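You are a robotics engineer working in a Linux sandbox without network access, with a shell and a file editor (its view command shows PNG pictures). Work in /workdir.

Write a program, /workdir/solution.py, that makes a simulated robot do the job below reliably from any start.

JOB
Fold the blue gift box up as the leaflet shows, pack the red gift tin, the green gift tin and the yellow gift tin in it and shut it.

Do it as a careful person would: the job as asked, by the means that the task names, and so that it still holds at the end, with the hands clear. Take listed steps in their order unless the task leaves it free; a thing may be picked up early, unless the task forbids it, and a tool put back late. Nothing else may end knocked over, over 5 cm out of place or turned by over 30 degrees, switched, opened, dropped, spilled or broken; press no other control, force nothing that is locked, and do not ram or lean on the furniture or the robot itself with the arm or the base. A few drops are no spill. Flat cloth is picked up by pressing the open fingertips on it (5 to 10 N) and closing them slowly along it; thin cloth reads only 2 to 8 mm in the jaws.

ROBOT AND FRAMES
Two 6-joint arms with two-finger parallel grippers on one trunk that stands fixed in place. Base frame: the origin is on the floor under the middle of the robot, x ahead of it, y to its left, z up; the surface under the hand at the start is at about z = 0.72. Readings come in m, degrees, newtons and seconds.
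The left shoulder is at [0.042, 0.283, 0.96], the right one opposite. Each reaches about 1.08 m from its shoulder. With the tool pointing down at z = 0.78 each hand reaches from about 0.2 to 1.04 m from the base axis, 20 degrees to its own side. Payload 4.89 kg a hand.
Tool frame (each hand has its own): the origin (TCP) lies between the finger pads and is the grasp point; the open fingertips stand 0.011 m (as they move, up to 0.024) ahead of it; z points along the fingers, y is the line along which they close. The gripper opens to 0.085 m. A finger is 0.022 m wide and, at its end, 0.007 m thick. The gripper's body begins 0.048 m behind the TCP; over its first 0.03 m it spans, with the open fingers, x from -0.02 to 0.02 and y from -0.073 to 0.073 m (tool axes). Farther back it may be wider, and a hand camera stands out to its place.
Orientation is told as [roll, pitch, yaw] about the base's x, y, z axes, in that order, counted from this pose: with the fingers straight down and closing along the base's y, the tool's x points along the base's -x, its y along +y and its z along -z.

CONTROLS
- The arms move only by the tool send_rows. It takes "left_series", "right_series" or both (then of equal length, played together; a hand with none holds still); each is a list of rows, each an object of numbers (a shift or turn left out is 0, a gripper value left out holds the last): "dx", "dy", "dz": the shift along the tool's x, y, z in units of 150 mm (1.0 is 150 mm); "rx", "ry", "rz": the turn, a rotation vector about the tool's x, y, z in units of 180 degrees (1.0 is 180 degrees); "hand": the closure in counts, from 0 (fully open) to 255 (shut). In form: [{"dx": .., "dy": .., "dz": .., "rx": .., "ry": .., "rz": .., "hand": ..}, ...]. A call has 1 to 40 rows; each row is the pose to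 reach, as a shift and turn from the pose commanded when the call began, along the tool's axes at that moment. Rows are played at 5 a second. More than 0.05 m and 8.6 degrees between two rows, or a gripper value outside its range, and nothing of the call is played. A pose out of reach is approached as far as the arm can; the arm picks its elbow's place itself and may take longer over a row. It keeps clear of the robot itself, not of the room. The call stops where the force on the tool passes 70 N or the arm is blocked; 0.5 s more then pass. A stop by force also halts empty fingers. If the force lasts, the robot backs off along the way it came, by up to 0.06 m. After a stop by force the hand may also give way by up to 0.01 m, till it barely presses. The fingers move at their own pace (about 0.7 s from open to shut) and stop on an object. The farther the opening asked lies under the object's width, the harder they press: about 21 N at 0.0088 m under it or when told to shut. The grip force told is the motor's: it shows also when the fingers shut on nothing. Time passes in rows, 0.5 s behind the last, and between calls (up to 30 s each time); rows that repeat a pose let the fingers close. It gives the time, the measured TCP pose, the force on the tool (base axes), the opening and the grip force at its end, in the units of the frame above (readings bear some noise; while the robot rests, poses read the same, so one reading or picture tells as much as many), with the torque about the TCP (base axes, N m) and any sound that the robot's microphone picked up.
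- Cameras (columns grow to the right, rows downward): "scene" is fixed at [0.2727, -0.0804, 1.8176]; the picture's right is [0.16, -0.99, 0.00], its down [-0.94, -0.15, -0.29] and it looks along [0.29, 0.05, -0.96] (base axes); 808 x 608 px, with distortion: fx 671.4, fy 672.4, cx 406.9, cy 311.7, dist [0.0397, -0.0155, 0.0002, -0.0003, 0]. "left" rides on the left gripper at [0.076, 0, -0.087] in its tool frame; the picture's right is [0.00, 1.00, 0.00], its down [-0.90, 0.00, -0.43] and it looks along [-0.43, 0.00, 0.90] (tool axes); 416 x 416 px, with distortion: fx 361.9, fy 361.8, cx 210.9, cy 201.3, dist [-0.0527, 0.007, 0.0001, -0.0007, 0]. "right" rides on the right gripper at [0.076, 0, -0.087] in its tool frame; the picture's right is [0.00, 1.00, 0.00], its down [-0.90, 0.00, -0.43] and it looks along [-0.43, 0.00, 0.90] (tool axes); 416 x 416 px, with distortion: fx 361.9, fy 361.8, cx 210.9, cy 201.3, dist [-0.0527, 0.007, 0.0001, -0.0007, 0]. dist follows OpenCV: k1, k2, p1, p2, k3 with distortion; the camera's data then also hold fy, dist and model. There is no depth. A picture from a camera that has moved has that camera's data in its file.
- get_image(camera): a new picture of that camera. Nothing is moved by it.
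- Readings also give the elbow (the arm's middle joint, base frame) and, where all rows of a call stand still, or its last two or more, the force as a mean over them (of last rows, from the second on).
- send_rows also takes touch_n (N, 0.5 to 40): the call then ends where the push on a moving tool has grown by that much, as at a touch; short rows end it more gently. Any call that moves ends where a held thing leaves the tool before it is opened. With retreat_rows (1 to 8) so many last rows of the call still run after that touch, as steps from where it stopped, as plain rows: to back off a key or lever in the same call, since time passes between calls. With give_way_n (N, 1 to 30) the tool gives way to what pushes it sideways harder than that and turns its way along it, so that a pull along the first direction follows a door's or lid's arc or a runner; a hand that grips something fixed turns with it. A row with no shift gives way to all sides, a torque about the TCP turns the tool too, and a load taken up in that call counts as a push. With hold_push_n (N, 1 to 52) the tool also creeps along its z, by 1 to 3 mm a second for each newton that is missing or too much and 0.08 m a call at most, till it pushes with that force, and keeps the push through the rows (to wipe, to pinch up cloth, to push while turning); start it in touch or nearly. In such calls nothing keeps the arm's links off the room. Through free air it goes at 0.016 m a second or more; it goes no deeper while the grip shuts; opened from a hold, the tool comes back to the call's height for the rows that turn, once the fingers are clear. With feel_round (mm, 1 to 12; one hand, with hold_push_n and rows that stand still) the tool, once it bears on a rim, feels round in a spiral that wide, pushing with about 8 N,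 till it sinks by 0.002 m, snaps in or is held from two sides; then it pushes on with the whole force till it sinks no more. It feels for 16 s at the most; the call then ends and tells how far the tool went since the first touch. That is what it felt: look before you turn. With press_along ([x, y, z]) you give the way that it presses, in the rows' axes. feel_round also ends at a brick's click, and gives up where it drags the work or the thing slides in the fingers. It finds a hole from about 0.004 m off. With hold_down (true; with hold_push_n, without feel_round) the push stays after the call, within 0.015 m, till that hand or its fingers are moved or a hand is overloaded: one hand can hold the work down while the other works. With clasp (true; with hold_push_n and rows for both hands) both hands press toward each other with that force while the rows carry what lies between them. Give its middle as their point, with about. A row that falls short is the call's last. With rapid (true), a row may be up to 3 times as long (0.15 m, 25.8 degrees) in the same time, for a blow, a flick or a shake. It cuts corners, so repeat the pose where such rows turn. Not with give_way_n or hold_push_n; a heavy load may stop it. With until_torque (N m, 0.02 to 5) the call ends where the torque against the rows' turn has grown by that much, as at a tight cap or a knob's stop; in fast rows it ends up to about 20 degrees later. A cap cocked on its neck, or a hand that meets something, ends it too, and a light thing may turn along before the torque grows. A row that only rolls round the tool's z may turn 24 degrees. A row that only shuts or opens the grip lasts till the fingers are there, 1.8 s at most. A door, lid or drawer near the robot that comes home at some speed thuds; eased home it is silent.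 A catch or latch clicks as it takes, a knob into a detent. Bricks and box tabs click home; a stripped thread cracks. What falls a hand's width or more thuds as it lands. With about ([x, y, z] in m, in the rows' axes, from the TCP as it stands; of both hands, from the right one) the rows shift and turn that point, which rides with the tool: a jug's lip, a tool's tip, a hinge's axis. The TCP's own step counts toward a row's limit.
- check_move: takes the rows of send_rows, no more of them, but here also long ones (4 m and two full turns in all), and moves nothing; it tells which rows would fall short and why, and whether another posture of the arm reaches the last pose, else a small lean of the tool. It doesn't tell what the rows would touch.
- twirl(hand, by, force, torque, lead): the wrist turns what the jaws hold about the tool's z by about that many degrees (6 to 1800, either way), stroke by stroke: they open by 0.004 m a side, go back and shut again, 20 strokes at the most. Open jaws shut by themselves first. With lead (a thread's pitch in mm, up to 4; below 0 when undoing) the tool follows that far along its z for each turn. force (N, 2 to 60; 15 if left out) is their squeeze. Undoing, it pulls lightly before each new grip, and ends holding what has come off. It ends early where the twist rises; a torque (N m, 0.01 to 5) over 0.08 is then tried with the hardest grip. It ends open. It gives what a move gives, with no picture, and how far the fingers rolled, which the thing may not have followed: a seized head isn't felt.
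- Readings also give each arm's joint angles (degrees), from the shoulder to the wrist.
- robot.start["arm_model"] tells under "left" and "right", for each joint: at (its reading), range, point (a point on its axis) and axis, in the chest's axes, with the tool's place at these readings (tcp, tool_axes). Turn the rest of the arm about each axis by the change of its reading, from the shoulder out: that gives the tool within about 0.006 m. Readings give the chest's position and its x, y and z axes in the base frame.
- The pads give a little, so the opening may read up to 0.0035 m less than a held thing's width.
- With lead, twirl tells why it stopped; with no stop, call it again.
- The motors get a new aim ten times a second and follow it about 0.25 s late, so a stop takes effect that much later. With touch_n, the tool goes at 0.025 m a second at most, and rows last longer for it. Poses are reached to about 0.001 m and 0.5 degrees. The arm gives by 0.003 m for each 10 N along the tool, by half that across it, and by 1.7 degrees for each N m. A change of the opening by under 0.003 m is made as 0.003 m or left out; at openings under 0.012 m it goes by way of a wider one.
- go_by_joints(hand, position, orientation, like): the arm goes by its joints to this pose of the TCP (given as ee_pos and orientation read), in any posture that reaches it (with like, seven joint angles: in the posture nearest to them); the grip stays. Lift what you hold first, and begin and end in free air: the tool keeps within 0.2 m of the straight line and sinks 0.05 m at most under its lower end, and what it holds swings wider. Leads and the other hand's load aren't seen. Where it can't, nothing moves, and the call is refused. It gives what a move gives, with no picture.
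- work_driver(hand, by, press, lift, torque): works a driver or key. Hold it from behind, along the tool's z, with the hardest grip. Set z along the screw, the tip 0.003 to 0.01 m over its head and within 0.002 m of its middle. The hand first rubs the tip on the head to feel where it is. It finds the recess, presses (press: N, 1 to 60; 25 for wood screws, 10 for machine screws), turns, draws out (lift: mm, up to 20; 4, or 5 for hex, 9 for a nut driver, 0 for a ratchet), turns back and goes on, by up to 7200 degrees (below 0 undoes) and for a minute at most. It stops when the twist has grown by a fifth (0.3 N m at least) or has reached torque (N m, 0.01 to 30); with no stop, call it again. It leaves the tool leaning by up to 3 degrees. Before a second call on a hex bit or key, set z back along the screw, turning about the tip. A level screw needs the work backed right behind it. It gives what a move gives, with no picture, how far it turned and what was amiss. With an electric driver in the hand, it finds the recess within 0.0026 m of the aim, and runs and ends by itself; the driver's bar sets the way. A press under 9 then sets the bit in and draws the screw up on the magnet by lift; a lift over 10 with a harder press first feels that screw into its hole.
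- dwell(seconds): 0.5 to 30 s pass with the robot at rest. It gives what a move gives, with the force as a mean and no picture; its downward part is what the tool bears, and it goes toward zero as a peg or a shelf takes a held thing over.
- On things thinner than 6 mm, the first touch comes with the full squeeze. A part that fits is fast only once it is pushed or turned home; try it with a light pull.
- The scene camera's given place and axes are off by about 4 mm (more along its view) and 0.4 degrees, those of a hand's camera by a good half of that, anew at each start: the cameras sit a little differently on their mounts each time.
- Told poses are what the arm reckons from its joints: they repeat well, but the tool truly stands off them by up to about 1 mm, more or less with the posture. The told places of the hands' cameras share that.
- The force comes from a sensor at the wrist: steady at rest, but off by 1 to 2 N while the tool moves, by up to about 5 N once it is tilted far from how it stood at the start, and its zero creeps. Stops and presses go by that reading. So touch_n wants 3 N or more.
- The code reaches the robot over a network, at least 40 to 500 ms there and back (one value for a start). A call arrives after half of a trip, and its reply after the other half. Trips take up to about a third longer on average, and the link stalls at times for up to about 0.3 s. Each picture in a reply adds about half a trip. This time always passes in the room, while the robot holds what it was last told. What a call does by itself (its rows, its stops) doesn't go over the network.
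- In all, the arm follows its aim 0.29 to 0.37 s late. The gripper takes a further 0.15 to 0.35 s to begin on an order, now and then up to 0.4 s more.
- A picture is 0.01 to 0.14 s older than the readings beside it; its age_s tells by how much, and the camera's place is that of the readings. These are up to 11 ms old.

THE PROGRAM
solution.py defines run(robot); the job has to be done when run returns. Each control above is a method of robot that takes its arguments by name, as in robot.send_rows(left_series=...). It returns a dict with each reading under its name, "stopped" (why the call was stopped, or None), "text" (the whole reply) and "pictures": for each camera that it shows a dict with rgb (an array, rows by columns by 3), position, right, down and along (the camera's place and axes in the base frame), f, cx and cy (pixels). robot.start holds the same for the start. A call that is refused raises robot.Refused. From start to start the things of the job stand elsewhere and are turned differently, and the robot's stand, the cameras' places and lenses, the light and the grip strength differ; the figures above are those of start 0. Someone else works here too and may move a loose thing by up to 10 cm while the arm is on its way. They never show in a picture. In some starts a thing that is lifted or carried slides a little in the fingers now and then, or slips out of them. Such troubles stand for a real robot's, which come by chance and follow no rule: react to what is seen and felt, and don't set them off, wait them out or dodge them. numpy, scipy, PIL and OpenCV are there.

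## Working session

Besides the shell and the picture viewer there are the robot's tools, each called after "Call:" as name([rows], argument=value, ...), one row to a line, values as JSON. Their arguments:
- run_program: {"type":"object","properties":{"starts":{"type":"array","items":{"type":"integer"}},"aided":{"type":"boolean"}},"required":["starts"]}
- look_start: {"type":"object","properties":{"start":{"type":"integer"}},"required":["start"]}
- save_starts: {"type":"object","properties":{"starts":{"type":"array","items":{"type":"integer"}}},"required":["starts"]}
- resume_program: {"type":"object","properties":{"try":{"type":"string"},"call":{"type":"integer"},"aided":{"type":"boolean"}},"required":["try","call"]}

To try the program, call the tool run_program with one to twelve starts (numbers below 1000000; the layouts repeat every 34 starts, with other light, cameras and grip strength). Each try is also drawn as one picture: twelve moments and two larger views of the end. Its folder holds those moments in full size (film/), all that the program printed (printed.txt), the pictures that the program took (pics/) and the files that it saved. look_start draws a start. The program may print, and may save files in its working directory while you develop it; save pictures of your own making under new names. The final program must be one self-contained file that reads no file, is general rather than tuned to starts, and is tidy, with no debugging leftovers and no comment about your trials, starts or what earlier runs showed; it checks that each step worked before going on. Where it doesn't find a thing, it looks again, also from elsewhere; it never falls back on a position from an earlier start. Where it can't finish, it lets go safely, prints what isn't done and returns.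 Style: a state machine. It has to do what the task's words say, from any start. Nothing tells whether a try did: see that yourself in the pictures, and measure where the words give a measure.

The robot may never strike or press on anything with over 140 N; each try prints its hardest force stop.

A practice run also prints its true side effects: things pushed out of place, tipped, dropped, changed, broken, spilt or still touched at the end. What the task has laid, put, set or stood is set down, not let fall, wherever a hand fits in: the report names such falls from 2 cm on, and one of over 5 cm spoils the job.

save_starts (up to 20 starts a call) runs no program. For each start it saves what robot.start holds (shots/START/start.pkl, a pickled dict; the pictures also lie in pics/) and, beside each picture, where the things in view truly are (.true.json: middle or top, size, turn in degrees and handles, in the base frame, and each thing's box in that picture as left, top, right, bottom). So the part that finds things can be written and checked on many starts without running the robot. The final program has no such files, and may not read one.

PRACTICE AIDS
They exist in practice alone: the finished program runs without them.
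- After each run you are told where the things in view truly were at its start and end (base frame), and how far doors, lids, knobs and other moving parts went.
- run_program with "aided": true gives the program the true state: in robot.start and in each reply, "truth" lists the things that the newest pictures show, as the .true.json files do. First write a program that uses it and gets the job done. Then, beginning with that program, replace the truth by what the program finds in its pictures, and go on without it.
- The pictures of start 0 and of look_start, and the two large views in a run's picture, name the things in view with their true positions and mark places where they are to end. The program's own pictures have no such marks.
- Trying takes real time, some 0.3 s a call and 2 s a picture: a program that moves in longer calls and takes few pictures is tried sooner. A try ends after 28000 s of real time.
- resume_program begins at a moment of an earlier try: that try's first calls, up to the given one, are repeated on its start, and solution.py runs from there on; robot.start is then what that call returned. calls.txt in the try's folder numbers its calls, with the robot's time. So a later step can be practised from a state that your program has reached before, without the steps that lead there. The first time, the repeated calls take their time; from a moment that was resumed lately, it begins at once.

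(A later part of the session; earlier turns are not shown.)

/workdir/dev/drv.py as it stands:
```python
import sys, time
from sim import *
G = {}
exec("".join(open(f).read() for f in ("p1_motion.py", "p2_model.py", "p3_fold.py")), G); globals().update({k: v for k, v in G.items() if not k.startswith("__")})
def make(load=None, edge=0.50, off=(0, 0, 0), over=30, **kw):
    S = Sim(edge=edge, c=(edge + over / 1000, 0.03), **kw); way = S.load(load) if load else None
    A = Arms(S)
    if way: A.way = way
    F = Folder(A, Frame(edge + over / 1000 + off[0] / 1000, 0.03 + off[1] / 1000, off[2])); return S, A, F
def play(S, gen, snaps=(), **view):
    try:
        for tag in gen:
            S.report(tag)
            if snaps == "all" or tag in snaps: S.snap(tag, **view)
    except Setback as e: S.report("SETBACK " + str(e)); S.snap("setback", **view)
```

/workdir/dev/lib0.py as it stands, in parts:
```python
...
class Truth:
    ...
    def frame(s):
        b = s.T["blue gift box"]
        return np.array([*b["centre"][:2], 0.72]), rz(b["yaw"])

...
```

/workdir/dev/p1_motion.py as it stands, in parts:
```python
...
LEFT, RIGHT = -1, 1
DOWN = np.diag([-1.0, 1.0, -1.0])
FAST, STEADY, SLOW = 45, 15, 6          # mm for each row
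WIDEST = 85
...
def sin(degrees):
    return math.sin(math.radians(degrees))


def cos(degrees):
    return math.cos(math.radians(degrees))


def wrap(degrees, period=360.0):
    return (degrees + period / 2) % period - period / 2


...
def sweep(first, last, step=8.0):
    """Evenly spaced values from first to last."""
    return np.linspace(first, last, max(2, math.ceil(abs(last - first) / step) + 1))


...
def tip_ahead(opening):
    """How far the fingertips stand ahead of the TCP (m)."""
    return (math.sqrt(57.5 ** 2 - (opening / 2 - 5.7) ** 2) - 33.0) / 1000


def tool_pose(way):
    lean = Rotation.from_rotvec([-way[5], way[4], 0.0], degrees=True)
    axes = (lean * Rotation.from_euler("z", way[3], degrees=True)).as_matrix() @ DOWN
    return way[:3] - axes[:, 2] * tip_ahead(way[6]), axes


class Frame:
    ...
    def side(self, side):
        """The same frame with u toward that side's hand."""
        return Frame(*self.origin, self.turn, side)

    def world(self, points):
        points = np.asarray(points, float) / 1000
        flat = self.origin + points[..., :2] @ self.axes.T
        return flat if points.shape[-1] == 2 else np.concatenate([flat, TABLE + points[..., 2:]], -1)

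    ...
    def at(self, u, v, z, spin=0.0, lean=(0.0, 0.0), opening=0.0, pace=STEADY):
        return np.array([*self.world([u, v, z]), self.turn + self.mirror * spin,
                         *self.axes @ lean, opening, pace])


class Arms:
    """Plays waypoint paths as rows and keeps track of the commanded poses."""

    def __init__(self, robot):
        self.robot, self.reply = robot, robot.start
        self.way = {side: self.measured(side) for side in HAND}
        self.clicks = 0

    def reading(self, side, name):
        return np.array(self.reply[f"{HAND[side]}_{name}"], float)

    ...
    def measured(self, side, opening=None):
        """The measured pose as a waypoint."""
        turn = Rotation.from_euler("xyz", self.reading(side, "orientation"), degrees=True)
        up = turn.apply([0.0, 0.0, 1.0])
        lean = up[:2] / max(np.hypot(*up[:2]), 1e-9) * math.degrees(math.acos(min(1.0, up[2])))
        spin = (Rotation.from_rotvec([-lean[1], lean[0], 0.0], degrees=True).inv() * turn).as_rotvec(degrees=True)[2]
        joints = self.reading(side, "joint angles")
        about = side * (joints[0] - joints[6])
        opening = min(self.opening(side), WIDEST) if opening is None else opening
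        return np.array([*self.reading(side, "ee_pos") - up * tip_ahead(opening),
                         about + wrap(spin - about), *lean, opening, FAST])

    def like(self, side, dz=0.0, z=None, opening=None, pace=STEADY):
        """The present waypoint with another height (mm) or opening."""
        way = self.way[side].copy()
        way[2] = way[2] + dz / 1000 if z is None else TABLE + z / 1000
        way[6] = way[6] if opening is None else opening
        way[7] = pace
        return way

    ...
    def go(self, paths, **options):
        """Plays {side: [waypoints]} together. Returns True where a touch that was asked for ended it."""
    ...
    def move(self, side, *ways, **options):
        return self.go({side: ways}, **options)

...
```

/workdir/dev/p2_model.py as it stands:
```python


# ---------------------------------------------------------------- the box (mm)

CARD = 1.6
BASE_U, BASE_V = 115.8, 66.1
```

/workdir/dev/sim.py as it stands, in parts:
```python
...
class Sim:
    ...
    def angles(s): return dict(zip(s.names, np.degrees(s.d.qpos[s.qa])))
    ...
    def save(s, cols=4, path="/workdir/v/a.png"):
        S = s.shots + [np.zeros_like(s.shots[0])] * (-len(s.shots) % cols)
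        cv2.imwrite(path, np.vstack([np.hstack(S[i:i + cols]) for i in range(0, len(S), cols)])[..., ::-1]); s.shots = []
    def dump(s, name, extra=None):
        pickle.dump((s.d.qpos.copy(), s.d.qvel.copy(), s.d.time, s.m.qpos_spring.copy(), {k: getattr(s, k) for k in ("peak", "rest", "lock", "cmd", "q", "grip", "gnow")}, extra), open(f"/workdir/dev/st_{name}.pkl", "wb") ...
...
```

```bash
cd /workdir; cat dev/lib0.py dev/cam.py dev/mont.py; cat dev/e6.py; ls start0/pics runs/010_start31 runs/010_start31/film
```

```text
import time
import numpy as np
import cv2
from scipy.spatial.transform import Rotation as Rot, Slerp

DOWN = np.diag([-1.0, 1.0, -1.0])
HANDS = ("left", "right")
def rz(a): return Rot.from_euler("z", a, degrees=True).as_matrix()
def ry(a): return Rot.from_euler("y", a, degrees=True).as_matrix()
def rx(a): return Rot.from_euler("x", a, degrees=True).as_matrix()
def counts(width): return float(np.clip(255 * (1 - width / 0.085), 0, 255))
def tip_ahead(w):
    y = w / 2 - 0.0427 + 0.037
    return 0.011 + np.sqrt(0.0575 ** 2 - y ** 2) - 0.044

class Arms:
    def __init__(s, robot):
        s.r = robot; s.last = robot.start; s.cmd = {}; s.hand = {h: None for h in HANDS}; s.n = 0
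        for h in HANDS: s.sync(h)
    def pose(s, h):
        return np.array(s.last[h + "_ee_pos"], float), Rot.from_euler("xyz", s.last[h + "_orientation"], degrees=True).as_matrix() @ DOWN
    def sync(s, h): s.cmd[h] = s.pose(h)
    def move(s, step=0.03, turn=8.0, hold=0, **kw):
        paths = {h: kw.pop(h) for h in HANDS if h in kw}
        n = max(len(p) for p in paths.values())
        rows = {h: [] for h in paths}; cur = {h: s.cmd[h] for h in paths}
        for i in range(n):
            tg = {h: p[min(i, len(p) - 1)] for h, p in paths.items()}
            k = 1
            for h in paths:
                k = max(k, int(np.ceil(np.linalg.norm(tg[h][0] - cur[h][0]) / step - 1e-6)), int(np.ceil(np.degrees(Rot.from_matrix(cur[h][1].T @ tg[h][1]).magnitude()) / turn- 1e-6)))
            for h in paths:
                rv = Rot.from_matrix(cur[h][1].T @ tg[h][1]).as_rotvec()
                for j in range(1, k + 1):
                    rows[h].append((cur[h][0] + (tg[h][0] - cur[h][0]) * j / k, cur[h][1] @ Rot.from_rotvec(rv * j / k).as_matrix(), tg[h][2] if len(tg[h]) > 2 else None))
                cur[h] = tg[h][:2]
        for h in rows: rows[h] += [rows[h][-1]] * hold
        N = len(next(iter(rows.values())))
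        for a in range(0, N, 40):
            args = {}
            for h in rows:
                p0, R0 = s.cmd[h]; out = []
                for p, R, g in rows[h][a:a + 40]:
                    d = R0.T @ (p - p0) / 0.15; r = Rot.from_matrix(R0.T @ R).as_rotvec() / np.pi
                    row = dict(zip(("dx", "dy", "dz", "rx", "ry", "rz"), map(float, [*d, *r])))
                    if g is not None: row["hand"] = g
                    out.append(row)
                args[h + "_series"] = out
            s.last = s.r.send_rows(**args, **kw); s.n += 1
            for h in rows: s.cmd[h] = rows[h][a:a + 40][-1][:2]
            if s.last["stopped"]:
                print("  stopped:", s.last["stopped"])
                for h in rows: s.sync(h)
                break
        return s.last

class Truth:
    def __init__(s, robot): s.r = robot; s.T = {}; s.take(robot.start)
    def take(s, rep):
        t = rep.get("truth") or []
        if isinstance(t, dict): t = t["things"]
        s.new = {x["name"]: x for x in t}; s.T.update(s.new)
    def look(s, cam="scene", tag=""):
        rep = s.r.get_image(camera=cam); s.take(rep); s.show(tag); return rep
    def show(s, tag=""):
        b = s.new.get("blue gift box")
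        ab = lambda n: "".join(w[0] for w in n.split()[3:]) if len(n.split()) > 4 else n.split()[3]
        print(tag, (b["centre"], b["yaw"], b["tilt"]) if b else None, {ab(n): t["now"] for n, t in s.new.items() if "now" in t and abs(t["now"]) > 0.4})
    def frame(s):
        b = s.T["blue gift box"]
        return np.array([*b["centre"][:2], 0.72]), rz(b["yaw"])

np.set_printoptions(suppress=True, linewidth=200)
class Box:
    def __init__(s, A, c, yaw): s.A = A; s.c = np.array(c); s.B = rz(yaw)
    def P(s, u, v, z): return s.c + s.B @ (np.array([u, v, z]) / 1000)
    def R(s, spin=0, tu=0, tv=0):
        """spin 0: camera to the front, jaws along u. tu: hand leans to +u; tv: hand leans to +v"""
        return s.B @ ry(tu) @ rx(-tv) @ rz(90 + spin) @ DOWN
    def tip(s, u, v, z, R, w=0.0): return (s.P(u, v, z) - R[:, 2] * tip_ahead(w / 1000), R, counts(w / 1000))
    def loc(s, h):
        p, R = s.A.pose(h); return (s.B.T @ (p + R[:, 2] * tip_ahead(s.A.last[h + "_width"]) - s.c) * 1000).round(1)
    def F(s, h): return (s.B.T @ np.array(s.A.last[h + "_force"])).round(1)
import numpy as np, cv2, pickle, json
def project(pic, P):
    d = np.asarray(P, float) - pic["position"]
    z = np.maximum(d @ pic["along"], 1e-3); x = d @ pic["right"] / z; y = d @ pic["down"] / z
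    k1, k2, p1, p2, k3 = pic["dist"]; r2 = np.minimum(x * x + y * y, 1.5)
    g = 1 + r2 * (k1 + r2 * (k2 + r2 * k3))
    return np.stack([pic["f"] * (x * g + 2 * p1 * x * y + p2 * (r2 + 2 * x * x)) + pic["cx"], pic["fy"] * (y * g + p1 * (r2 + 2 * y * y) + 2 * p2 * x * y) + pic["cy"]], -1)
def ortho(pic, o, ex, ey, nx, ny):
    j, i = np.meshgrid(np.arange(nx), np.arange(ny))
    P = np.array(o) + j[..., None] * np.array(ex) + i[..., None] * np.array(ey)
    uv = project(pic, P).astype(np.float32)
    return cv2.remap(pic["rgb"], uv[..., 0], uv[..., 1], cv2.INTER_CUBIC)
def start(s): return pickle.load(open(f"/workdir/shots/{s}/start.pkl", "rb"))
def truth(s):
    T = {}
    for c in ["left", "right", "scene"]:
        for t in json.load(open(f"/workdir/shots/{s}/pics/000_{c}.true.json"))["things"]: T[t["name"]] = t
    return T
def loadpic(path):
    d = json.load(open(path[:-4] + ".json"))
    d = {k: (np.array(v, float) if isinstance(v, list) else v) for k, v in d.items()}
    d["rgb"] = cv2.imread(path)[..., ::-1].copy(); return d
import sys,cv2,numpy as np
out,cols,sc=sys.argv[1],int(sys.argv[2]),float(sys.argv[3])
ims=[]
for f in sys.argv[4:]:
    im=cv2.imread(f); im=cv2.resize(im,None,fx=sc,fy=sc,interpolation=cv2.INTER_CUBIC if sc>1 else cv2.INTER_AREA)
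    cv2.putText(im,f.split('/')[-1][:-4],(4,14),0,0.5,(0,255,255),1); ims.append(im)
H=max(i.shape[0] for i in ims);W=max(i.shape[1] for i in ims)
rows=-(-len(ims)//cols);M=np.zeros((rows*H,cols*W,3),np.uint8)
for k,i in enumerate(ims): M[k//cols*H:k//cols*H+i.shape[0],k%cols*W:k%cols*W+i.shape[1]]=i
cv2.imwrite(out,M)
def run(robot):
    A = Arms(robot); T = Truth(robot)
    X = Box(A, T.frame()[0], -86.7); tip = X.tip; loc = X.loc; F = X.F
    RH = X.R(90, 35); RL = X.R(0)
    A.move(right=[tip(150, 0, 60, RH, 85)], left=[tip(-150, 0, 60, RL)], step=0.045)
    A.move(right=[tip(150, 0, 15, RH, 85)], left=[tip(-150, 0, 15, RL)], hold=3); F0 = F("left"); print(F0)
    A.move(right=[tip(150, 0, -8, RH, 85)], step=0.004, hold=2); print("hold", F("right"))
    A.move(left=[tip(-150, 0, -1, RL)], step=0.004, hold=3); print(loc("left"), F("left") - F0)
    for u in (-145, -140, -130, -120):
        A.move(left=[tip(u, 0, -1, RL)], step=0.002, hold=0); print("pad on card", loc("left"), F("left") - F0)
    A.move(left=[tip(-120, 0, 10, RL), tip(-290, 0, 10, RL)]); A.move(left=[tip(-290, 0, -3, RL)], step=0.004, hold=3)
    for u in (-285, -280, -270):
        A.move(left=[tip(u, 0, -3, RL)], step=0.002); print("pad on table", loc("left"), F("left") - F0)
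    A.move(left=[tip(-270, 0, 60, RL)], right=[tip(150, 0, 30, RH, 85)]); T.look()
    RV = X.R(0)
    A.move(right=[tip(0, 60, 30, RV, 85)], left=[tip(-350, 0, 150, RL)], hold=3); F0 = F("right")
    A.move(right=[tip(0, 60, -5, RV, 85)], step=0.004, hold=3); print(loc("right"), F("right") - F0)
    for v in (50, 30, 0):
        A.move(right=[tip(0, v, -5, RV, 85)], step=0.004); T.look("right", f"drag {loc('right')} {F('right') - F0}")
    A.move(right=[tip(0, 0, 20, RV, 85)]); T.look("right")
    b = T.T["blue gift box"]; X.c = np.array([*b["centre"][:2], 0.72]); X.B = rz(b["yaw"])
    RH = X.R(90, 50); RL = X.R(0, 0, -45)
    A.move(right=[tip(80, 45, 25, RH, 85)], step=0.02)
    A.move(right=[tip(80, 45, -1, RH, 85)], step=0.004, hold=2); print(loc("right"), F("right"))
    A.move(left=[tip(-48, -160, 60, RL), tip(-48, -150, -25, RL), tip(-48, -112, -25, RL)], hold=2); F0 = F("left")
    def edge(v, z): return tip(-48, v - 7.8, z - 7.8, RL)
    def arc(a, r=40): return edge(-66.1 - r * np.cos(np.radians(a)) - 0.8*np.sin(np.radians(a)), 0.8 + r * np.sin(np.radians(a)) - 0.8*np.cos(np.radians(a)))
    def go(a, b):
        A.move(left=[arc(x) for x in np.linspace(a, b, int(abs(a - b) / 10) + 2)[1:]])
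    go(-5, 120); T.look("left", f"in {F('left') - F0}"); go(120, 50); T.look("left", "rest")
    for i in range(4): go(50, 120); go(120, 50); T.look("left", "cycle")
    go(50, 120); T.look("left", f"in {F('left') - F0}")
    for i in range(2): robot.dwell(seconds=30)
    go(120, 50); T.look("left", "after 60 s held")
runs/010_start31:
calls.txt
film
film.png
pics
printed.txt
solution.py

runs/010_start31/film:
00_0s.png
01_11s.png
02_16s.png
03_29s.png
04_36s.png
05_42s.png
06_55s.png
07_61s.png
08_72s.png
09_82s.png
10_116s.png
11_150s.png

start0/pics:
000_left.json
000_left.png
000_right.json
000_right.png
000_scene.json
000_scene.png
```

View /workdir/start0/pics/000_scene.png

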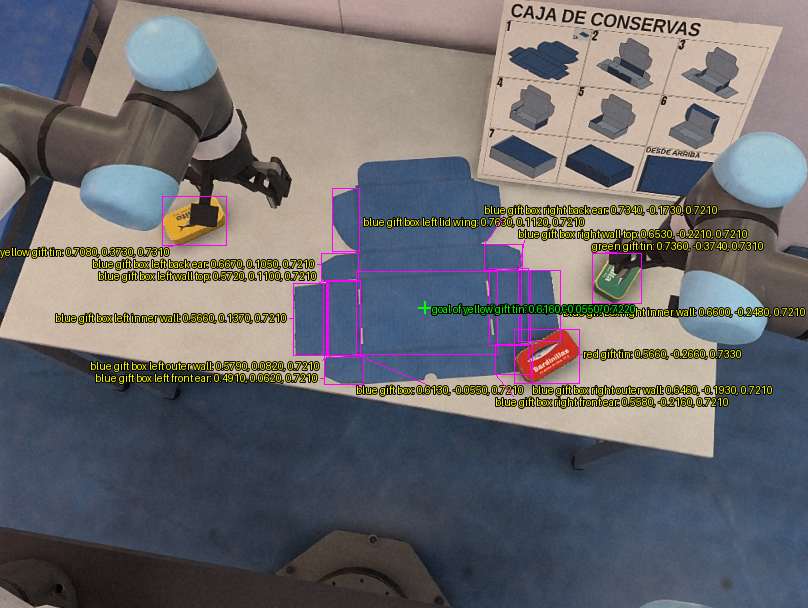

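```bash
cd /workdir/dev; python - <<'EOF'
s=open('p1_motion.py').read()
s=s.replace('''def tool_pose(way):
    lean = Rotation.from_rotvec([-way[5], way[4], 0.0], degrees=True)
    axes = (lean * Rotation.from_euler("z", way[3], degrees=True)).as_matrix() @ DOWN
    return way[:3] - axes[:, 2] * tip_ahead(way[6]), axes
''','''def turn_of(spin, lean_x, lean_y):
    return Rotation.from_rotvec([-lean_y, lean_x, 0.0], degrees=True) * Rotation.from_euler("z", spin, degrees=True)


def spin_and_lean(turn, near):
    """Splits a rotation into the spin next to near and the lean."""
    up = turn.apply([0.0, 0.0, 1.0])
    lean = up[:2] / max(np.hypot(*up[:2]), 1e-9) * math.degrees(math.acos(min(1.0, up[2])))
    spin = (turn_of(0.0, *lean).inv() * turn).as_rotvec(degrees=True)[2]
    return near + wrap(spin - near), *lean


def tool_pose(way):
    axes = turn_of(*way[3:6]).as_matrix() @ DOWN
    return way[:3] - axes[:, 2] * tip_ahead(way[6]), axes
''')
s=s.replace('''                         *self.axes @ lean, opening, pace])
''','''                         *self.axes @ lean, opening, pace])

    def swung(self, way, point, axis, degrees):
        """A waypoint turned about a line of this frame."""
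        centre = self.world(point)
        turn = Rotation.from_rotvec((self.world(np.add(point, axis)) - centre) * 1000 * self.mirror * degrees,
                                    degrees=True)
        return np.array([*centre + turn.apply(way[:3] - centre),
                         *spin_and_lean(turn * turn_of(*way[3:6]), way[3]), *way[6:]])
''')
a=s.index('        up = turn.apply([0.0, 0.0, 1.0])\n        lean = up[:2] / max'); b=s.index('    def like')
s=s[:a]+'''        joints = self.reading(side, "joint angles")
        opening = min(self.opening(side), WIDEST) if opening is None else opening
        return np.array([*self.reading(side, "ee_pos") - turn.apply([0.0, 0.0, tip_ahead(opening)]),
                         *spin_and_lean(turn, side * (joints[0] - joints[6])), opening, FAST])

'''+s[b:]
open('p1_motion.py','w').write(s)
EOF
cat > p3_fold.py <<'EOF'
# ---------------------------------------------------------------- folding
# Paths are given in the box's frame, seen from the working hand: u points to that hand's side.

CLEAR = 260             # height (mm) at which a hand passes over the standing lid
INWARD = -90            # spin with the camera toward the other hand
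OUTWARD = 90
ALONG_U, ALONG_V, UPRIGHT = np.eye(3)


def tip_height(lean):
    """Height of the fingertips' middle when their lowest edge lies on the card."""
    return CARD + 11 * sin(lean)


def push_point(hinge, toward, angle, reach, stand_off):
    """(along, z) of a point that lies behind a panel which has turned by angle about its hinge."""
    return (hinge + toward * (reach * cos(angle) + stand_off * sin(angle)),
            CARD / 2 + reach * sin(angle) - stand_off * cos(angle))


class Folder:
    def __init__(self, arms, box, edge_v):
        self.arms, self.box, self.edge_v = arms, box, edge_v

    def hold(self, side, u, v, lean=20, spin=OUTWARD, opening=0.0):
        """Presses the box onto the table with the fingertips."""
        def over(height, pace, out=0):
            return self.box.side(side).at(u + out, v, tip_height(lean) + height, spin, (lean, 0), opening, pace)

        depth = 6.3 - 2 * sin(lean) ** 2
        self.arms.move(side, over(140, FAST, 30), over(50, 30), over(6, STEADY), over(-depth, 4))

    def let_go(self, side):
        self.arms.move(side, self.arms.like(side, dz=15, pace=SLOW), self.arms.like(side, z=150, pace=30))

    def fold_back(self):
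        """Rocks the base over the table's edge so that the lid rises, gets a finger under it and folds it over."""
        arms, left, right = self.arms, self.box.side(LEFT), self.box.side(RIGHT)
        self.hold(RIGHT, 90, self.edge_v, 62, INWARD, 42)
        flat = arms.way[RIGHT]

        def rocked(angle):
            return right.swung(flat, (0, self.edge_v, 0), ALONG_U, angle)

        def behind(angle, pace=STEADY, u=88):
            lean = np.interp(angle, [40, 90, 140], [75, 60, 35]), np.interp(angle, [40, 90, 140], [0, 20, 5])
            spin = np.interp(angle, [40, 90], [-70, -20])
            return left.at(u, *push_point(BASE_V, 1, angle, 120, 12), spin, lean, pace=pace)

        start = behind(38, 30, 190)
        arms.go({RIGHT: [flat] + [rocked(angle) for angle in sweep(0, 26, 4)],
                 LEFT: [start + [0, 0, 0.08, 0, 0, 0, 0, 15], start]})
        arms.move(LEFT, behind(38, 25))
        yield "rocked"
        arms.move(RIGHT, *[rocked(angle) for angle in sweep(26, 0, 4)])
        yield "flat"
        arms.move(LEFT, *[behind(angle) for angle in sweep(38, 90, 6)])
        yield "90"
        arms.move(LEFT, *[behind(angle) for angle in sweep(90, 138, 6)], behind(138))
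        yield "over"
        arms.move(LEFT, *[behind(angle, 25) for angle in sweep(138, 55)], behind(55, 30, 220))
        yield "back"
        self.let_go(RIGHT)
        yield "rest"
EOF
sed -i 's/off\[2\])); return/off[2]), -over); return/; s/over=30/over=28/' drv.py
cat > t2.py <<'EOF'
from drv import *
S,A,F=make(edge=float(sys.argv[1]))
V=dict(az=-140,el=20,dist=1.3,at=(0,50,90))
play(S,F.fold_back(),"all",**V); S.dump("back",A.way); S.save(3)
EOF
time python t2.py 0.45
```

```text
[rocked t=13] [475.4, 29.9, 733.3] -90.1 26.1 {'bw': 3, 'lid': 1, 'llw': 3} []
   touch {'r:pad>base': 16.3, 'l:linkp>llw': 1.3}
   near {'table': (0, 'right:block', 'table', 7.0)}
[flat t=15] [479.0, 29.6, 728.1] -90.4 3.6 {'bw': 42, 'lid': 2, 'rbe': 1, 'llw': 4, 'row': 4} []
   touch {'r:pad>base': 19.0, 'l:linkp>llw': 1.3, 'l:couplerp>llw': 1.7}
   near {'table': (12, 'right:block', 'table', 12.8)}
[90 t=17] [478.2, 30.0, 720.9] -90.1 0.2 {'bw': 88, 'lid': 3, 'llw': 3} []
   touch {'r:pad>base': 20.1, 'l:couplerp>llw': 2.6}
   near {'table': (0, 'right:block', 'table', 15.9)}
[over t=20] [476.3, 30.5, 720.8] -89.2 0.1 {'bw': 134, 'lid': 3, 'rlw': -19} []
   touch {'r:pad>base': 15.5, 'l:pad>lid': 3.0, 'l:couplerp>llw': 0.9, 'r:cam>rlw': 1.8}
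   near {'table': (0, 'right:linkp', 'table', 17.4)}
[back t=24] [476.4, 30.6, 720.8] -89.1 0.0 {'bw': 129, 'lid': 3, 'rlw': -16} []
   touch {'r:pad>base': 14.8, 'l:pad>lid': 0.6, 'r:cam>rlw': 2.2}
   near {'table': (0, 'right:linkp', 'table', 22.1)}
[rest t=27] [165.9, 60.5, -2421.6] 125.4 90.0 {'bw': 69, 'rlw': -19} []
   touch {'r:cam>rlw': 1.0}
   near {'table': (12, 'right:block', 'table', 24.6)}
real	0m5.069s
user	0m5.051s
sys	0m0.092s
```

View /workdir/v/a.png

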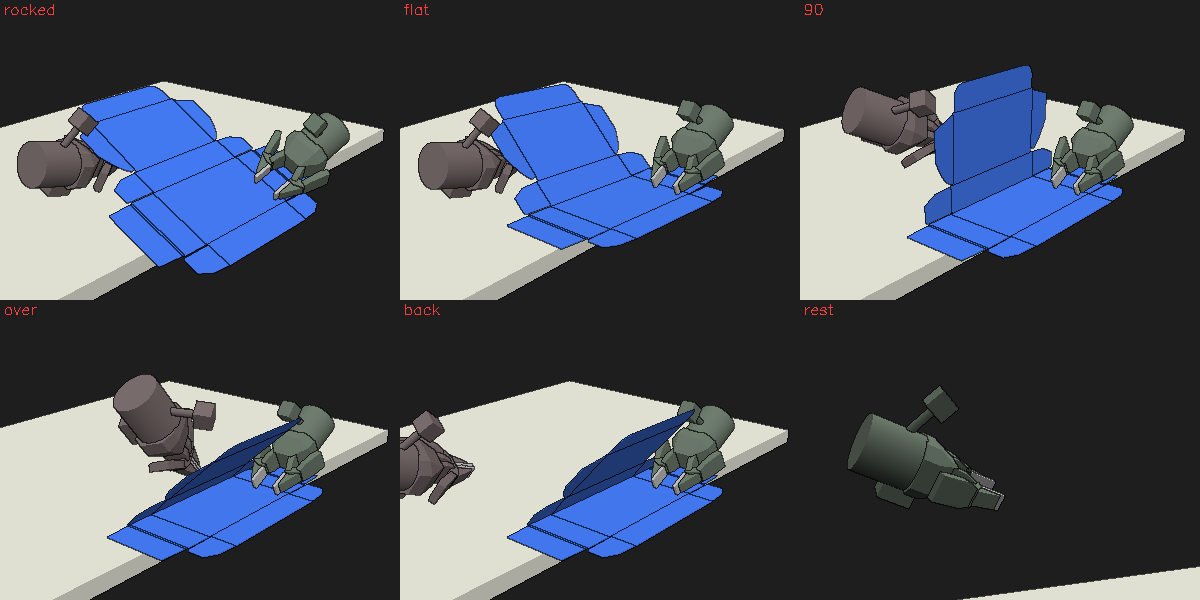

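```bash
cd /workdir/dev; cat > p2_model.py <<'EOF'
# ---------------------------------------------------------------- the box (mm)

CARD = 1.6
BASE_U, BASE_V = 115.8, 66.1
WALL_U, WALL, WALL_TOP = 113.4, 52.0, 4.8


EOF
python - <<'EOF'
s=open('p3_fold.py').read()
a=s.index("    def hold(")
s=s[:a]+'''    def hold(self, side, u, v, lean=25, spin=OUTWARD, opening=42):
        """Presses the box onto the table with both fingertips."""
        def over(height, pace, out=0):
            return self.box.side(side).at(u + out, v, tip_height(lean) + height, spin, (lean, 0), opening, pace)

        depth = 7.0 - 2 * sin(lean) ** 2
        self.arms.move(side, over(120, FAST, 60), over(50, 30, 5), over(6, STEADY), over(-depth, 4))

    def let_go(self, side):
        self.arms.move(side, self.arms.like(side, dz=15, pace=SLOW), self.arms.like(side, z=130, pace=30))

    def behind_lid(self, angle, pace=STEADY, u=88):
        lean = np.interp(angle, [40, 90, 140], [75, 55, 35]), np.interp(angle, [40, 90, 140], [0, 25, 10])
        spin = np.interp(angle, [40, 90], [-70, -20])
        return self.box.side(LEFT).at(u, *push_point(BASE_V, 1, angle, 120, 12), spin, lean, pace=pace)

    def raise_back(self):
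        """Rocks the base over the table's edge so that the lid rises, gets a finger under it and stands it up."""
        arms, behind = self.arms, self.behind_lid
        self.hold(RIGHT, 65, self.edge_v, 30)
        flat = arms.way[RIGHT]
        rock = [self.box.side(RIGHT).swung(flat, (0, self.edge_v, 0), ALONG_U, angle) for angle in sweep(0, 26, 4)]
        start = behind(38, 30, 190)
        arms.go({RIGHT: [flat, *rock], LEFT: [start + [0, 0, 0.08, 0, 0, 0, 0, 15], start]})
        arms.move(LEFT, behind(38, 25))
        yield "rocked"
        arms.move(RIGHT, *rock[::-1])
        arms.move(LEFT, *map(behind, sweep(38, 102)), behind(102))
        yield "102"
        arms.move(LEFT, *[behind(angle, 25) for angle in sweep(102, 38)])
        self.let_go(RIGHT)
        yield "rest"

    def fold_back(self):
        """Overfolds the back wall so that it springs back to nearly upright."""
        arms, behind = self.arms, self.behind_lid
        self.hold(RIGHT, 140, self.edge_v + 10, 56, INWARD)
        arms.move(LEFT, *map(behind, sweep(38, 140)), behind(140))
        yield "over"
        arms.move(LEFT, *[behind(angle, 25) for angle in sweep(140, 55)], behind(55, 30, 230),
                  self.box.side(LEFT).at(250, -60, 150, lean=(20, -20), pace=FAST))
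        self.let_go(RIGHT)
        yield "rest"

    def fold_front(self):
        """Lifts the overhanging front wall from below and overfolds it."""
        at = self.box.side(LEFT).at

        def behind(angle, pace=8, reach=40):
            lean = np.interp(angle, [0, 70, 140], [40, 40, 15])
            v, z = push_point(-BASE_V, -1, angle, reach, CARD / 2)
            return at(50, v - 11 * cos(lean), z - 11 * sin(lean), lean=(0, -lean), pace=pace)

        self.hold(RIGHT, 65, 20)
        self.arms.move(LEFT, at(50, -135, 80, lean=(0, -25), pace=FAST), at(50, -138, 0, lean=(0, -35), pace=25),
                       at(50, -128, -25, lean=(0, -40)), behind(-20), behind(-8))
        yield "under"
        self.arms.move(LEFT, *map(behind, sweep(0, 139, 10)), behind(139))
        yield "over"
        self.arms.move(LEFT, *[behind(angle, STEADY) for angle in sweep(139, 60, 15)], behind(60, STEADY, 90))
        yield "rest"

    def fold_ear(self, side, toward, wall_angle):
        """Sweeps the ear of the front (toward = -1) or back (1) wall far in, so that it springs back to square."""
        up = np.array([0, toward * cos(wall_angle), sin(wall_angle)])
        inward = np.array([0, -toward * sin(wall_angle), cos(wall_angle)])
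        root = np.array([WALL_U, toward * BASE_V, CARD / 2]) + 27 * up

        def behind(angle, pace=10, reach=42, lift=0):
            along, normal = cos(angle) * ALONG_U + sin(angle) * inward, cos(angle) * inward - sin(angle) * ALONG_U
            stand_off = 12 * abs(cos(angle)) + 7 * sin(angle)
            return self.box.side(side).at(*root + reach * along - stand_off * normal + lift * UPRIGHT,
                                          lean=(42, 0), pace=pace)

        self.arms.move(side, behind(-10, FAST, 150, 70), behind(-22, 30, 90, 15), behind(-25, STEADY),
                       *map(behind, sweep(0, 152, 13)), behind(152))
        yield "over"
        self.arms.move(side, *[behind(angle, STEADY) for angle in sweep(152, 60, 20)], behind(45, 25, 60, 20),
                       behind(25, 30, 130, 70))
        yield "rest"

    def roll_side(self, side):
        """Lifts a side from below, folds the inner wall over the ears and pinches it home."""
        at = self.box.side(side).at

        def under(angle, pace=STEADY):
            lean, v, stand_off = (np.interp(angle, [0, 40, 92], column) for column in
                                  ([42, 42, 15], [-58, -48, -15], [9, 13, 17]))
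            u, z = push_point(BASE_U, 1, angle, 85, stand_off)
            return at(u, v, z, lean=(0, -lean), pace=pace)

        def over(angle):
            u, z = push_point(BASE_U - 3, 1, 90 + angle, 32, np.interp(angle, [0, 45, 90], [17, 9, 1]))
            return at(u, np.interp(angle, [0, 60], [-15, 0]), z + WALL + 1, lean=(0, np.interp(angle, [0, 60], [-15, 0])),
                      pace=SLOW)

        def astride(opening, z):
            return at(BASE_U + 2 - opening / 2, 0, z, opening=opening, pace=4)

        self.arms.move(side, at(200, -110, 90, lean=(0, -30), pace=FAST), at(200, -95, 0, lean=(0, -42), pace=25),
                       at(200, -75, -28, lean=(0, -42)), under(-11))
        yield "under"
        self.arms.move(side, *map(under, sweep(0, 92, 10)))
        yield "up"
        self.arms.move(side, *map(over, sweep(15, 90, 15)))
        yield "level"
        self.arms.move(side, *[at(79 + opening / 2, 0, WALL + 2, opening=opening, pace=4) for opening in (14, 28, 42)])
        yield "open"
        self.arms.move(side, astride(39, 45), astride(36, 25))
        yield "down"
        self.arms.move(side, astride(24, 20), astride(12, 16), *[at(WALL_U, 0, 14, pace=4)] * 4)
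        yield "pinch"
        self.arms.move(side, *[at(WALL_U, 0, 14, opening=30)] * 3, at(WALL_U, 0, 130, opening=30, pace=30))
        yield "free"
'''
open('p3_fold.py','w').write(s)
EOF
cat > t2.py <<'EOF'
from drv import *
S,A,F=make(edge=float(sys.argv[1]))
V=dict(az=-140,el=20,dist=1.1,at=(0,0,70))
play(S,F.raise_back()); play(S,F.fold_back(),["over"],**V); play(S,F.fold_front(),["under","over"],**V)
a=S.angles(); V=dict(az=-110,el=50,dist=0.9,at=(-50,0,40))
play(S,F.fold_ear(LEFT,-1,a["fw"]),["over"],**V); play(S,F.fold_ear(LEFT,1,a["bw"]),["over"],**V)
F.let_go(RIGHT); F.hold(LEFT,65,5); 
play(S,F.fold_ear(RIGHT,-1,a["fw"])); play(S,F.fold_ear(RIGHT,1,a["bw"]),["rest"],**V)
S.dump("ears",A.way); S.save(3)
EOF
time python t2.py 0.45
```

```text
[rocked t=12] [475.1, 30.0, 733.1] -89.9 26.1 {'bw': 3, 'lid': 1, 'llw': 3} []
   touch {'r:pad>base': 22.6, 'l:linkp>llw': 1.0}
[102 t=18] [480.3, 29.4, 720.9] -91.3 0.2 {'bw': 102, 'lid': 3, 'llw': 14} []
   touch {'r:pad>base': 22.4, 'l:linkp>llw': 1.4, 'l:couplerp>llw': 2.7, 'l:back>llw': 0.7, 'l:back>lid': 1.1, 'l:pad>lid': 1.4}
   near {'arm-card': (10, 'right:w3', 'rlw', 17.9)}
[rest t=24] [480.2, 29.4, 720.8] -91.4 0.0 {'bw': 50, 'llw': 16} []
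   touch {'r:pad>base': 20.4, 'l:pad>lid': 1.0, 'l:back>lid': 0.7, 'l:back>llw': 0.2, 'l:couplerp>llw': 0.7}
   near {'arm-card': (10, 'right:w3', 'rlw', 18.6)}
[over t=37] [477.9, 29.7, 720.8] -90.5 0.0 {'bw': 136, 'lid': 3, 'llw': 14} []
   touch {'l:couplerp>llw': 0.4, 'r:pad>row': 17.9, 'l:back>llw': 0.8, 'l:back>lid': 0.6, 'l:pad>lid': 0.9}
[rest t=46] [477.9, 29.7, 720.8] -90.5 0.0 {'bw': 64, 'llw': 14} []
   touch {'l:pad>lid': 0.6, 'r:pad>row': 17.7, 'l:back>lid': 0.1, 'l:couplerp>llw': 0.2}
   joints left [[-23, -18, 102, 90, 25, -16], [2, 40, 154, 150, 65, 25]]
[under t=57] [478.5, 29.7, 720.8] -90.7 0.0 {'fw': 7, 'bw': 64, 'llw': 14} []
   touch {'r:pad>base': 21.5, 'l:pad>fw': 4.0}
   near {'room': (0, 'left:cam', 'bar', 55.1)}
   joints left [[-19, -18, 141, 150, 65, -16], [49, 49, 156, 220, 119, 42]]
[over t=61] [478.7, 29.8, 720.8] -90.9 0.0 {'fw': 136, 'bw': 64, 'llw': 14} []
   touch {'r:pad>base': 21.7, 'l:pad>fw': 2.7}
   near {'room': (16, 'left:w2', 'bar', 57.0)}
[rest t=63] [478.7, 29.8, 720.8] -90.9 0.0 {'fw': 72, 'bw': 64, 'llw': 14} []
   touch {'r:pad>base': 21.0, 'l:pad>fw': 2.6}
[over t=71] [478.7, 29.8, 720.8] -90.9 0.0 {'fw': 68, 'bw': 64, 'lfe': 148, 'llw': 14} []
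   touch {'r:pad>base': 21.0, 'l:back>lfe': 0.3, 'l:pad>lfe': 0.9}
   joints left [[-33, -5, 141, 124, 48, -41], [40, 27, 162, 207, 109, 35]]
[rest t=74] [478.7, 29.8, 720.8] -90.9 0.0 {'fw': 72, 'bw': 64, 'lfe': 79, 'llw': 14} []
   touch {'r:pad>base': 21.0, 'l:pad>lfe': 0.5}
[over t=80] [478.7, 29.7, 720.8] -90.9 0.0 {'fw': 72, 'bw': 62, 'lfe': 79, 'lbe': 142, 'llw': 14} []
   touch {'r:pad>base': 21.0, 'l:back>lbe': 0.5, 'r:couplern>rlw': 0.1, 'l:pad>lbe': 0.7}
[rest t=83] [478.7, 29.7, 720.8] -90.9 0.0 {'fw': 72, 'bw': 64, 'lfe': 79, 'lbe': 76, 'llw': 14} []
   touch {'r:pad>base': 21.0, 'l:pad>lbe': 0.5}
[over t=98] [478.7, 29.8, 720.8] -90.9 0.0 {'fw': 70, 'bw': 64, 'lfe': 79, 'rfe': 145, 'lbe': 76, 'llw': 14} []
   touch {'r:pad>base': 4.9, 'l:pad>base': 21.5, 'r:back>rfe': 0.4, 'r:pad>rfe': 0.7}
   joints right [[-23, 1, 119, 134, 48, -71], [17, 34, 154, 177, 66, 11]]
[rest t=101] [478.7, 29.8, 720.8] -90.9 0.0 {'fw': 72, 'bw': 64, 'lfe': 79, 'rfe': 77, 'lbe': 76, 'llw': 14} []
   touch {'l:pad>base': 21.0, 'r:pad>rfe': 0.5}
[over t=107] [478.7, 29.8, 720.8] -90.9 0.0 {'fw': 72, 'bw': 61, 'lfe': 79, 'rfe': 77, 'lbe': 76, 'rbe': 146, 'llw': 14} []
   touch {'l:pad>base': 21.0, 'r:back>rbe': 0.6, 'l:couplerp>llw': 0.1, 'r:pad>rbe': 0.9}
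[rest t=110] [478.7, 29.8, 720.8] -90.9 0.0 {'fw': 72, 'bw': 65, 'lfe': 79, 'rfe': 77, 'lbe': 76, 'rbe': 78, 'llw': 14} []
   touch {'l:pad>base': 21.0, 'r:pad>rbe': 0.5}
real	0m17.408s
user	0m17.314s
sys	0m0.144s
```

View /workdir/v/a.png

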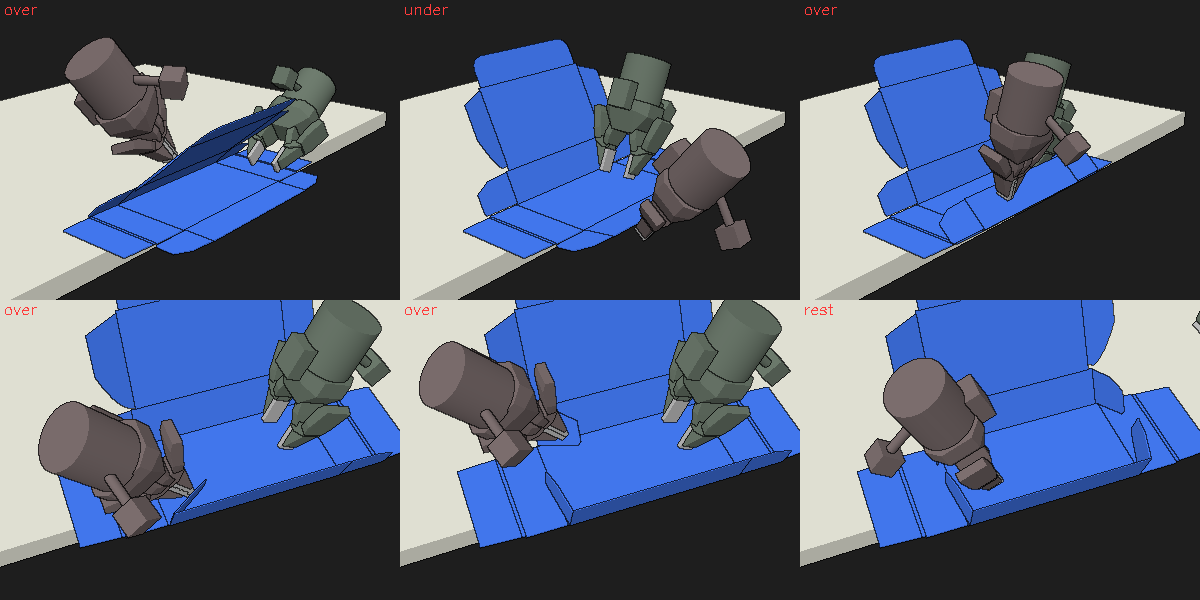

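```bash
cd /workdir/dev; cat > t3.py <<'EOF'
from drv import *
S,A,F=make("ears",edge=0.45)
V=dict(az=-80,el=15,dist=0.55,at=(110,0,45))
play(S,F.roll_side(RIGHT),["up","level","open","down","pinch","free"],**V)
S.dump("roll",A.way); S.save(3)
EOF
time python t3.py
```

```text
[under t=114] [478.7, 29.8, 720.8] -90.9 0.0 {'fw': 72, 'bw': 65, 'lfe': 79, 'rfe': 77, 'lbe': 76, 'rbe': 78, 'llw': 14} []
   touch {'l:pad>base': 21.0}
   near {'room': (-23, 'right:w2', 'bar', 113.2)}
   joints right [[-11, 5, 134, 143, 53, -12], [32, 59, 155, 244, 111, 26]]
[up t=118] [480.7, 29.8, 720.8] -89.8 0.0 {'fw': 72, 'bw': 64, 'lfe': 79, 'rfe': 89, 'lbe': 76, 'rbe': 90, 'llw': 14, 'row': 90, 'rwt': 3, 'riw': 3} []
   touch {'l:pad>base': 21.8, 'r:back>riw': 3.2}
   near {'room': (-15, 'right:w2', 'bar', 114.1)}
[level t=122] [480.7, 29.9, 720.8] -89.8 0.0 {'fw': 63, 'bw': 58, 'lfe': 79, 'rfe': 147, 'lbe': 76, 'rbe': 142, 'llw': 14, 'row': 125, 'rwt': 9, 'riw': 2} []
   touch {'l:pad>base': 21.0, 'r:back>riw': 1.3, 'r:pad>riw': 2.9}
[open t=123] [480.7, 29.9, 720.8] -89.8 0.0 {'fw': 63, 'bw': 56, 'lfe': 79, 'rfe': 148, 'lbe': 76, 'rbe': 143, 'llw': 14, 'row': 127, 'rwt': 9, 'riw': 1} []
   touch {'l:pad>base': 21.0, 'r:pad>riw': 1.7}
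[down t=125] [480.6, 29.9, 720.8] -89.8 0.0 {'fw': 65, 'bw': 57, 'lfe': 79, 'rfe': 166, 'lbe': 76, 'rbe': 162, 'llw': 14, 'row': 149, 'rwt': 5} []
   touch {'l:pad>base': 21.2, 'r:pad>riw': 2.1, 'r:pad>rwt': 2.1, 'r:pad>row': 2.6}
[pinch t=127] [480.6, 30.0, 720.8] -89.8 0.0 {'fw': 63, 'bw': 54, 'lfe': 79, 'rfe': 141, 'lbe': 76, 'rbe': 134, 'llw': 14, 'row': 121, 'rwt': 5} []
   touch {'l:pad>base': 21.3, 'r:pad>row': 5.6}
[free t=129] [480.6, 30.0, 720.8] -89.8 0.0 {'fw': 72, 'bw': 65, 'lfe': 79, 'rfe': 90, 'lbe': 76, 'rbe': 88, 'llw': 14, 'row': 79, 'rwt': 5} []
   touch {'l:pad>base': 21.0, 'r:pad>row': 4.9, 'r:back>riw': 1.2}
real	0m4.313s
user	0m4.465s
sys	0m0.048s
```

View /workdir/v/a.png

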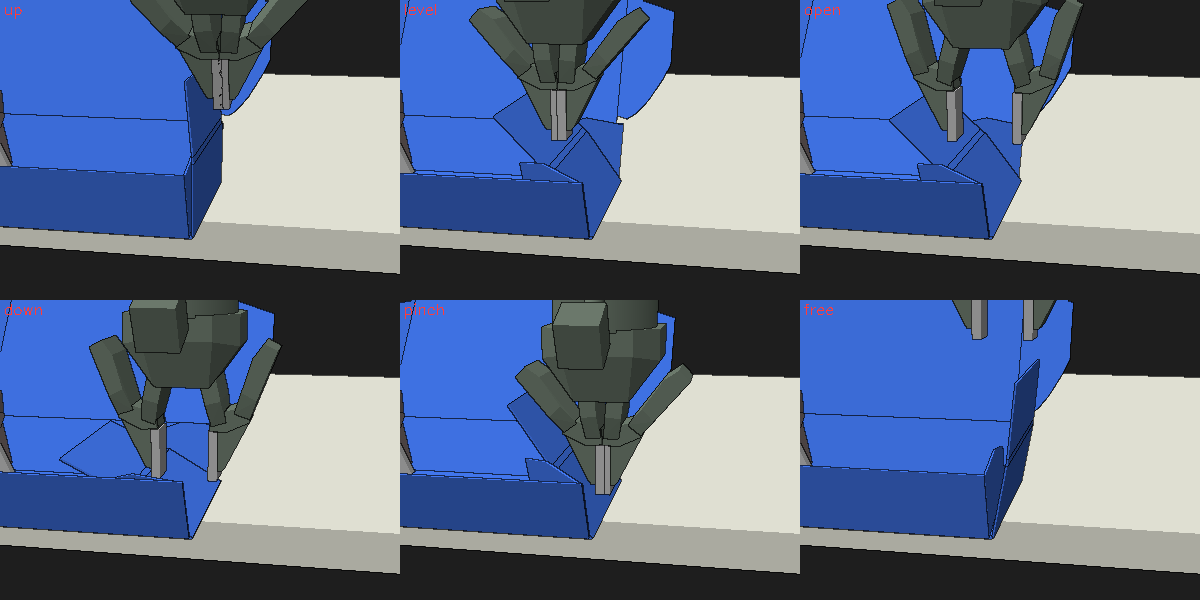

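```bash
cd /workdir/dev; python - <<'EOF'
s=open('p3_fold.py').read()
a=s.index("    def roll_side(")
s=s[:a]+'''    def crease_side(self, side):
        """Scoops up an overhanging side, forks its inner wall and bends the top of the wall with a twist."""
        at = self.box.side(side).at
        edge = self.edge_v - 25

        def fork(outer, inner, v=0.0, opening=5.0, reach=26, off=0.0, pace=8):
            u, z = push_point(BASE_U, 1, outer, WALL + 2, 0)
            du, dz = push_point(0, 1, inner, reach, off)
            return at(u + du, v, z + dz - CARD / 2, lean=(90 - inner, 0), opening=opening, pace=pace)

        def scoop(u, z, pace=STEADY):
            return at(u - 20 * cos(56), edge, z + 20 * sin(56), lean=(56, 0), opening=40, pace=pace)

        self.arms.move(side, scoop(260, 80, FAST), scoop(250, 5, 25), scoop(235, -7), scoop(203, -22), scoop(203, -5),
                       fork(25, 34, edge, 40, off=-17), fork(34, 34, edge, 40, off=-19), fork(34, 34, edge, 20, off=-9))
        yield "scoop"
        self.arms.move(side, fork(34, 34, edge / 2, 10, off=-4), fork(34, 34), fork(34, 34))
        yield "fork"
        self.arms.move(side, *[fork(np.interp(inner, [34, 80], [34, 4]), inner) for inner in sweep(34, 126, 7.7)], fork(4, 126))
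        yield "twist"
        self.arms.move(side, *[fork(outer, np.interp(outer, [4, 80], [126, 135])) for outer in sweep(4, 80, 10)], fork(80, 135))
        yield "raise"
        self.arms.move(side, *[fork(outer, outer + 58) for outer in sweep(80, 40, 7.7)], *[fork(40, 98, opening=40)] * 2,
                       fork(40, 98, opening=40, reach=75, pace=STEADY))
        yield "rest"

    def roll_side(self, side):
        """One finger stands the outer wall up, the other tucks the inner wall down over the ears; then they pinch."""
        at = self.box.side(side).at

        def astride(outer, inner, pace=SLOW):
            (u, z), (du, dz) = np.add(outer, inner) / 2, np.subtract(outer, inner)
            return at(u, 0, z, lean=(math.degrees(math.atan2(-dz, du)), 0), opening=math.hypot(du, dz), pace=pace)

        def behind(angle, reach=38, pace=8):
            outer = push_point(BASE_U, 1, angle, reach, 1)
            return astride(outer, np.add(outer, (-80 * cos(50), 80 * sin(50))), pace)

        face = BASE_U + 1.5
        self.arms.move(side, behind(50, 125, 25), behind(18, 85, STEADY), behind(20, 48), *map(behind, sweep(35, 88, 12)))
        yield "up"
        self.arms.move(side, *[astride((face, 37), inner) for inner in ((86, 86), (84, 62))])
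        yield "level"
        self.arms.move(side, astride((face, 35), (82, 45)), astride((face, 26), (82, 26)))
        yield "down"
        self.arms.move(side, astride((face, 20), (94, 20), 3), astride((face, 16), (105, 16), 3), *[at(WALL_U, 0, 14, pace=4)] * 4)
        yield "pinch"
        self.arms.move(side, *[at(WALL_U, 0, 14, opening=30)] * 3, at(WALL_U, 0, 130, opening=30, pace=30))
        yield "free"
'''
open('p3_fold.py','w').write(s)
EOF
cat > t3.py <<'EOF'
from drv import *
S,A,F=make("ears",edge=0.45)
V=dict(az=-85,el=10,dist=0.62,at=(130,0,55),n=(300,240))
F.let_go(LEFT); F.hold(LEFT,78,10,33)
play(S,F.crease_side(RIGHT),"all",**V)
play(S,F.roll_side(RIGHT),"all",**V)
S.dump("roll",A.way); S.save(4)
EOF
time python t3.py
```

```text
[scoop t=120] [478.7, 29.9, 720.8] -90.9 0.0 {'fw': 73, 'bw': 64, 'lfe': 59, 'rfe': 77, 'lbe': 51, 'rbe': 78, 'llw': 14, 'row': 32, 'rwt': 2, 'riw': 1} []
   touch {'l:pad>base': 20.3, 'l:couplern>lfe': 0.5, 'l:couplerp>lbe': 0.6, 'r:pad>riw': 1.0}
   near {'table': (7, 'right:couplern', 'table', 117.6)}
[fork t=123] [478.7, 29.9, 720.8] -90.9 0.0 {'fw': 73, 'bw': 64, 'lfe': 59, 'rfe': 77, 'lbe': 51, 'rbe': 78, 'llw': 14, 'row': 32, 'rwt': 1, 'riw': 1} []
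   touch {'l:pad>base': 20.0, 'l:couplern>lfe': 0.2, 'l:couplerp>lbe': 0.3, 'r:pad>riw': 0.8}
[twist t=126] [478.7, 30.5, 720.8] -90.9 0.0 {'fw': 73, 'bw': 64, 'lfe': 60, 'rfe': 77, 'lbe': 52, 'rbe': 78, 'llw': 14, 'row': 27, 'rwt': 82, 'riw': 27} []
   touch {'l:pad>base': 20.1, 'l:couplern>lfe': 0.3, 'l:couplerp>lbe': 0.3, 'r:pad>riw': 13.9}
[raise t=130] [478.7, 30.5, 720.8] -90.9 0.0 {'fw': 73, 'bw': 63, 'lfe': 60, 'rfe': 77, 'lbe': 53, 'rbe': 78, 'llw': 14, 'row': 20, 'rwt': 43, 'riw': 29} []
   touch {'l:pad>base': 19.9, 'l:couplern>lfe': 0.2, 'l:couplerp>lbe': 0.3, 'r:pad>riw': 12.5}
[rest t=134] [478.7, 30.5, 720.8] -90.9 0.0 {'fw': 73, 'bw': 63, 'lfe': 60, 'rfe': 77, 'lbe': 53, 'rbe': 78, 'llw': 14, 'row': 20, 'rwt': 43, 'riw': 29} []
   touch {'l:pad>base': 19.9, 'l:couplern>lfe': 0.2, 'l:couplerp>lbe': 0.3, 'r:pad>riw': 0.2}
   near {'arms': (33, 'left:w3', 'right:w3', 130.2)}
[up t=140] [478.7, 30.6, 720.8] -90.9 0.0 {'fw': 73, 'bw': 63, 'lfe': 60, 'rfe': 92, 'lbe': 53, 'rbe': 99, 'llw': 14, 'row': 86, 'rwt': 39, 'riw': 27} []
   touch {'l:pad>base': 20.0, 'l:couplern>lfe': 0.2, 'l:couplerp>lbe': 0.3, 'r:pad>row': 2.2}
[level t=142] [478.7, 30.6, 720.8] -90.9 0.0 {'fw': 76, 'bw': 68, 'lfe': 59, 'rfe': 100, 'lbe': 49, 'rbe': 115, 'llw': 14, 'row': 90, 'rwt': 45, 'riw': 33} []
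   touch {'l:pad>base': 20.1, 'l:couplern>lfe': 0.3, 'l:couplerp>lbe': 0.5, 'r:pad>row': 1.9, 'r:pad>riw': 2.1}
[SETBACK a move was stopped: right: the force on the tool passed its limit t=143] [478.7, 30.6, 720.8] -90.9 0.0 {'fw': 81, 'bw': 83, 'lid': -2, 'lfe': 57, 'rfe': 96, 'lbe': 25, 'rbe': 135, 'llw': 2, 'row': 91, 'rwt': 56, 'riw': 40} []
   touch {'l:pad>base': 20.2, 'l:couplern>lfe': 0.4, 'l:couplerp>lbe': 1.2, 'r:pad>riw': 73.1, 'l:couplerp>llw': 2.4}
real	0m6.055s
user	0m6.027s
sys	0m0.103s
```

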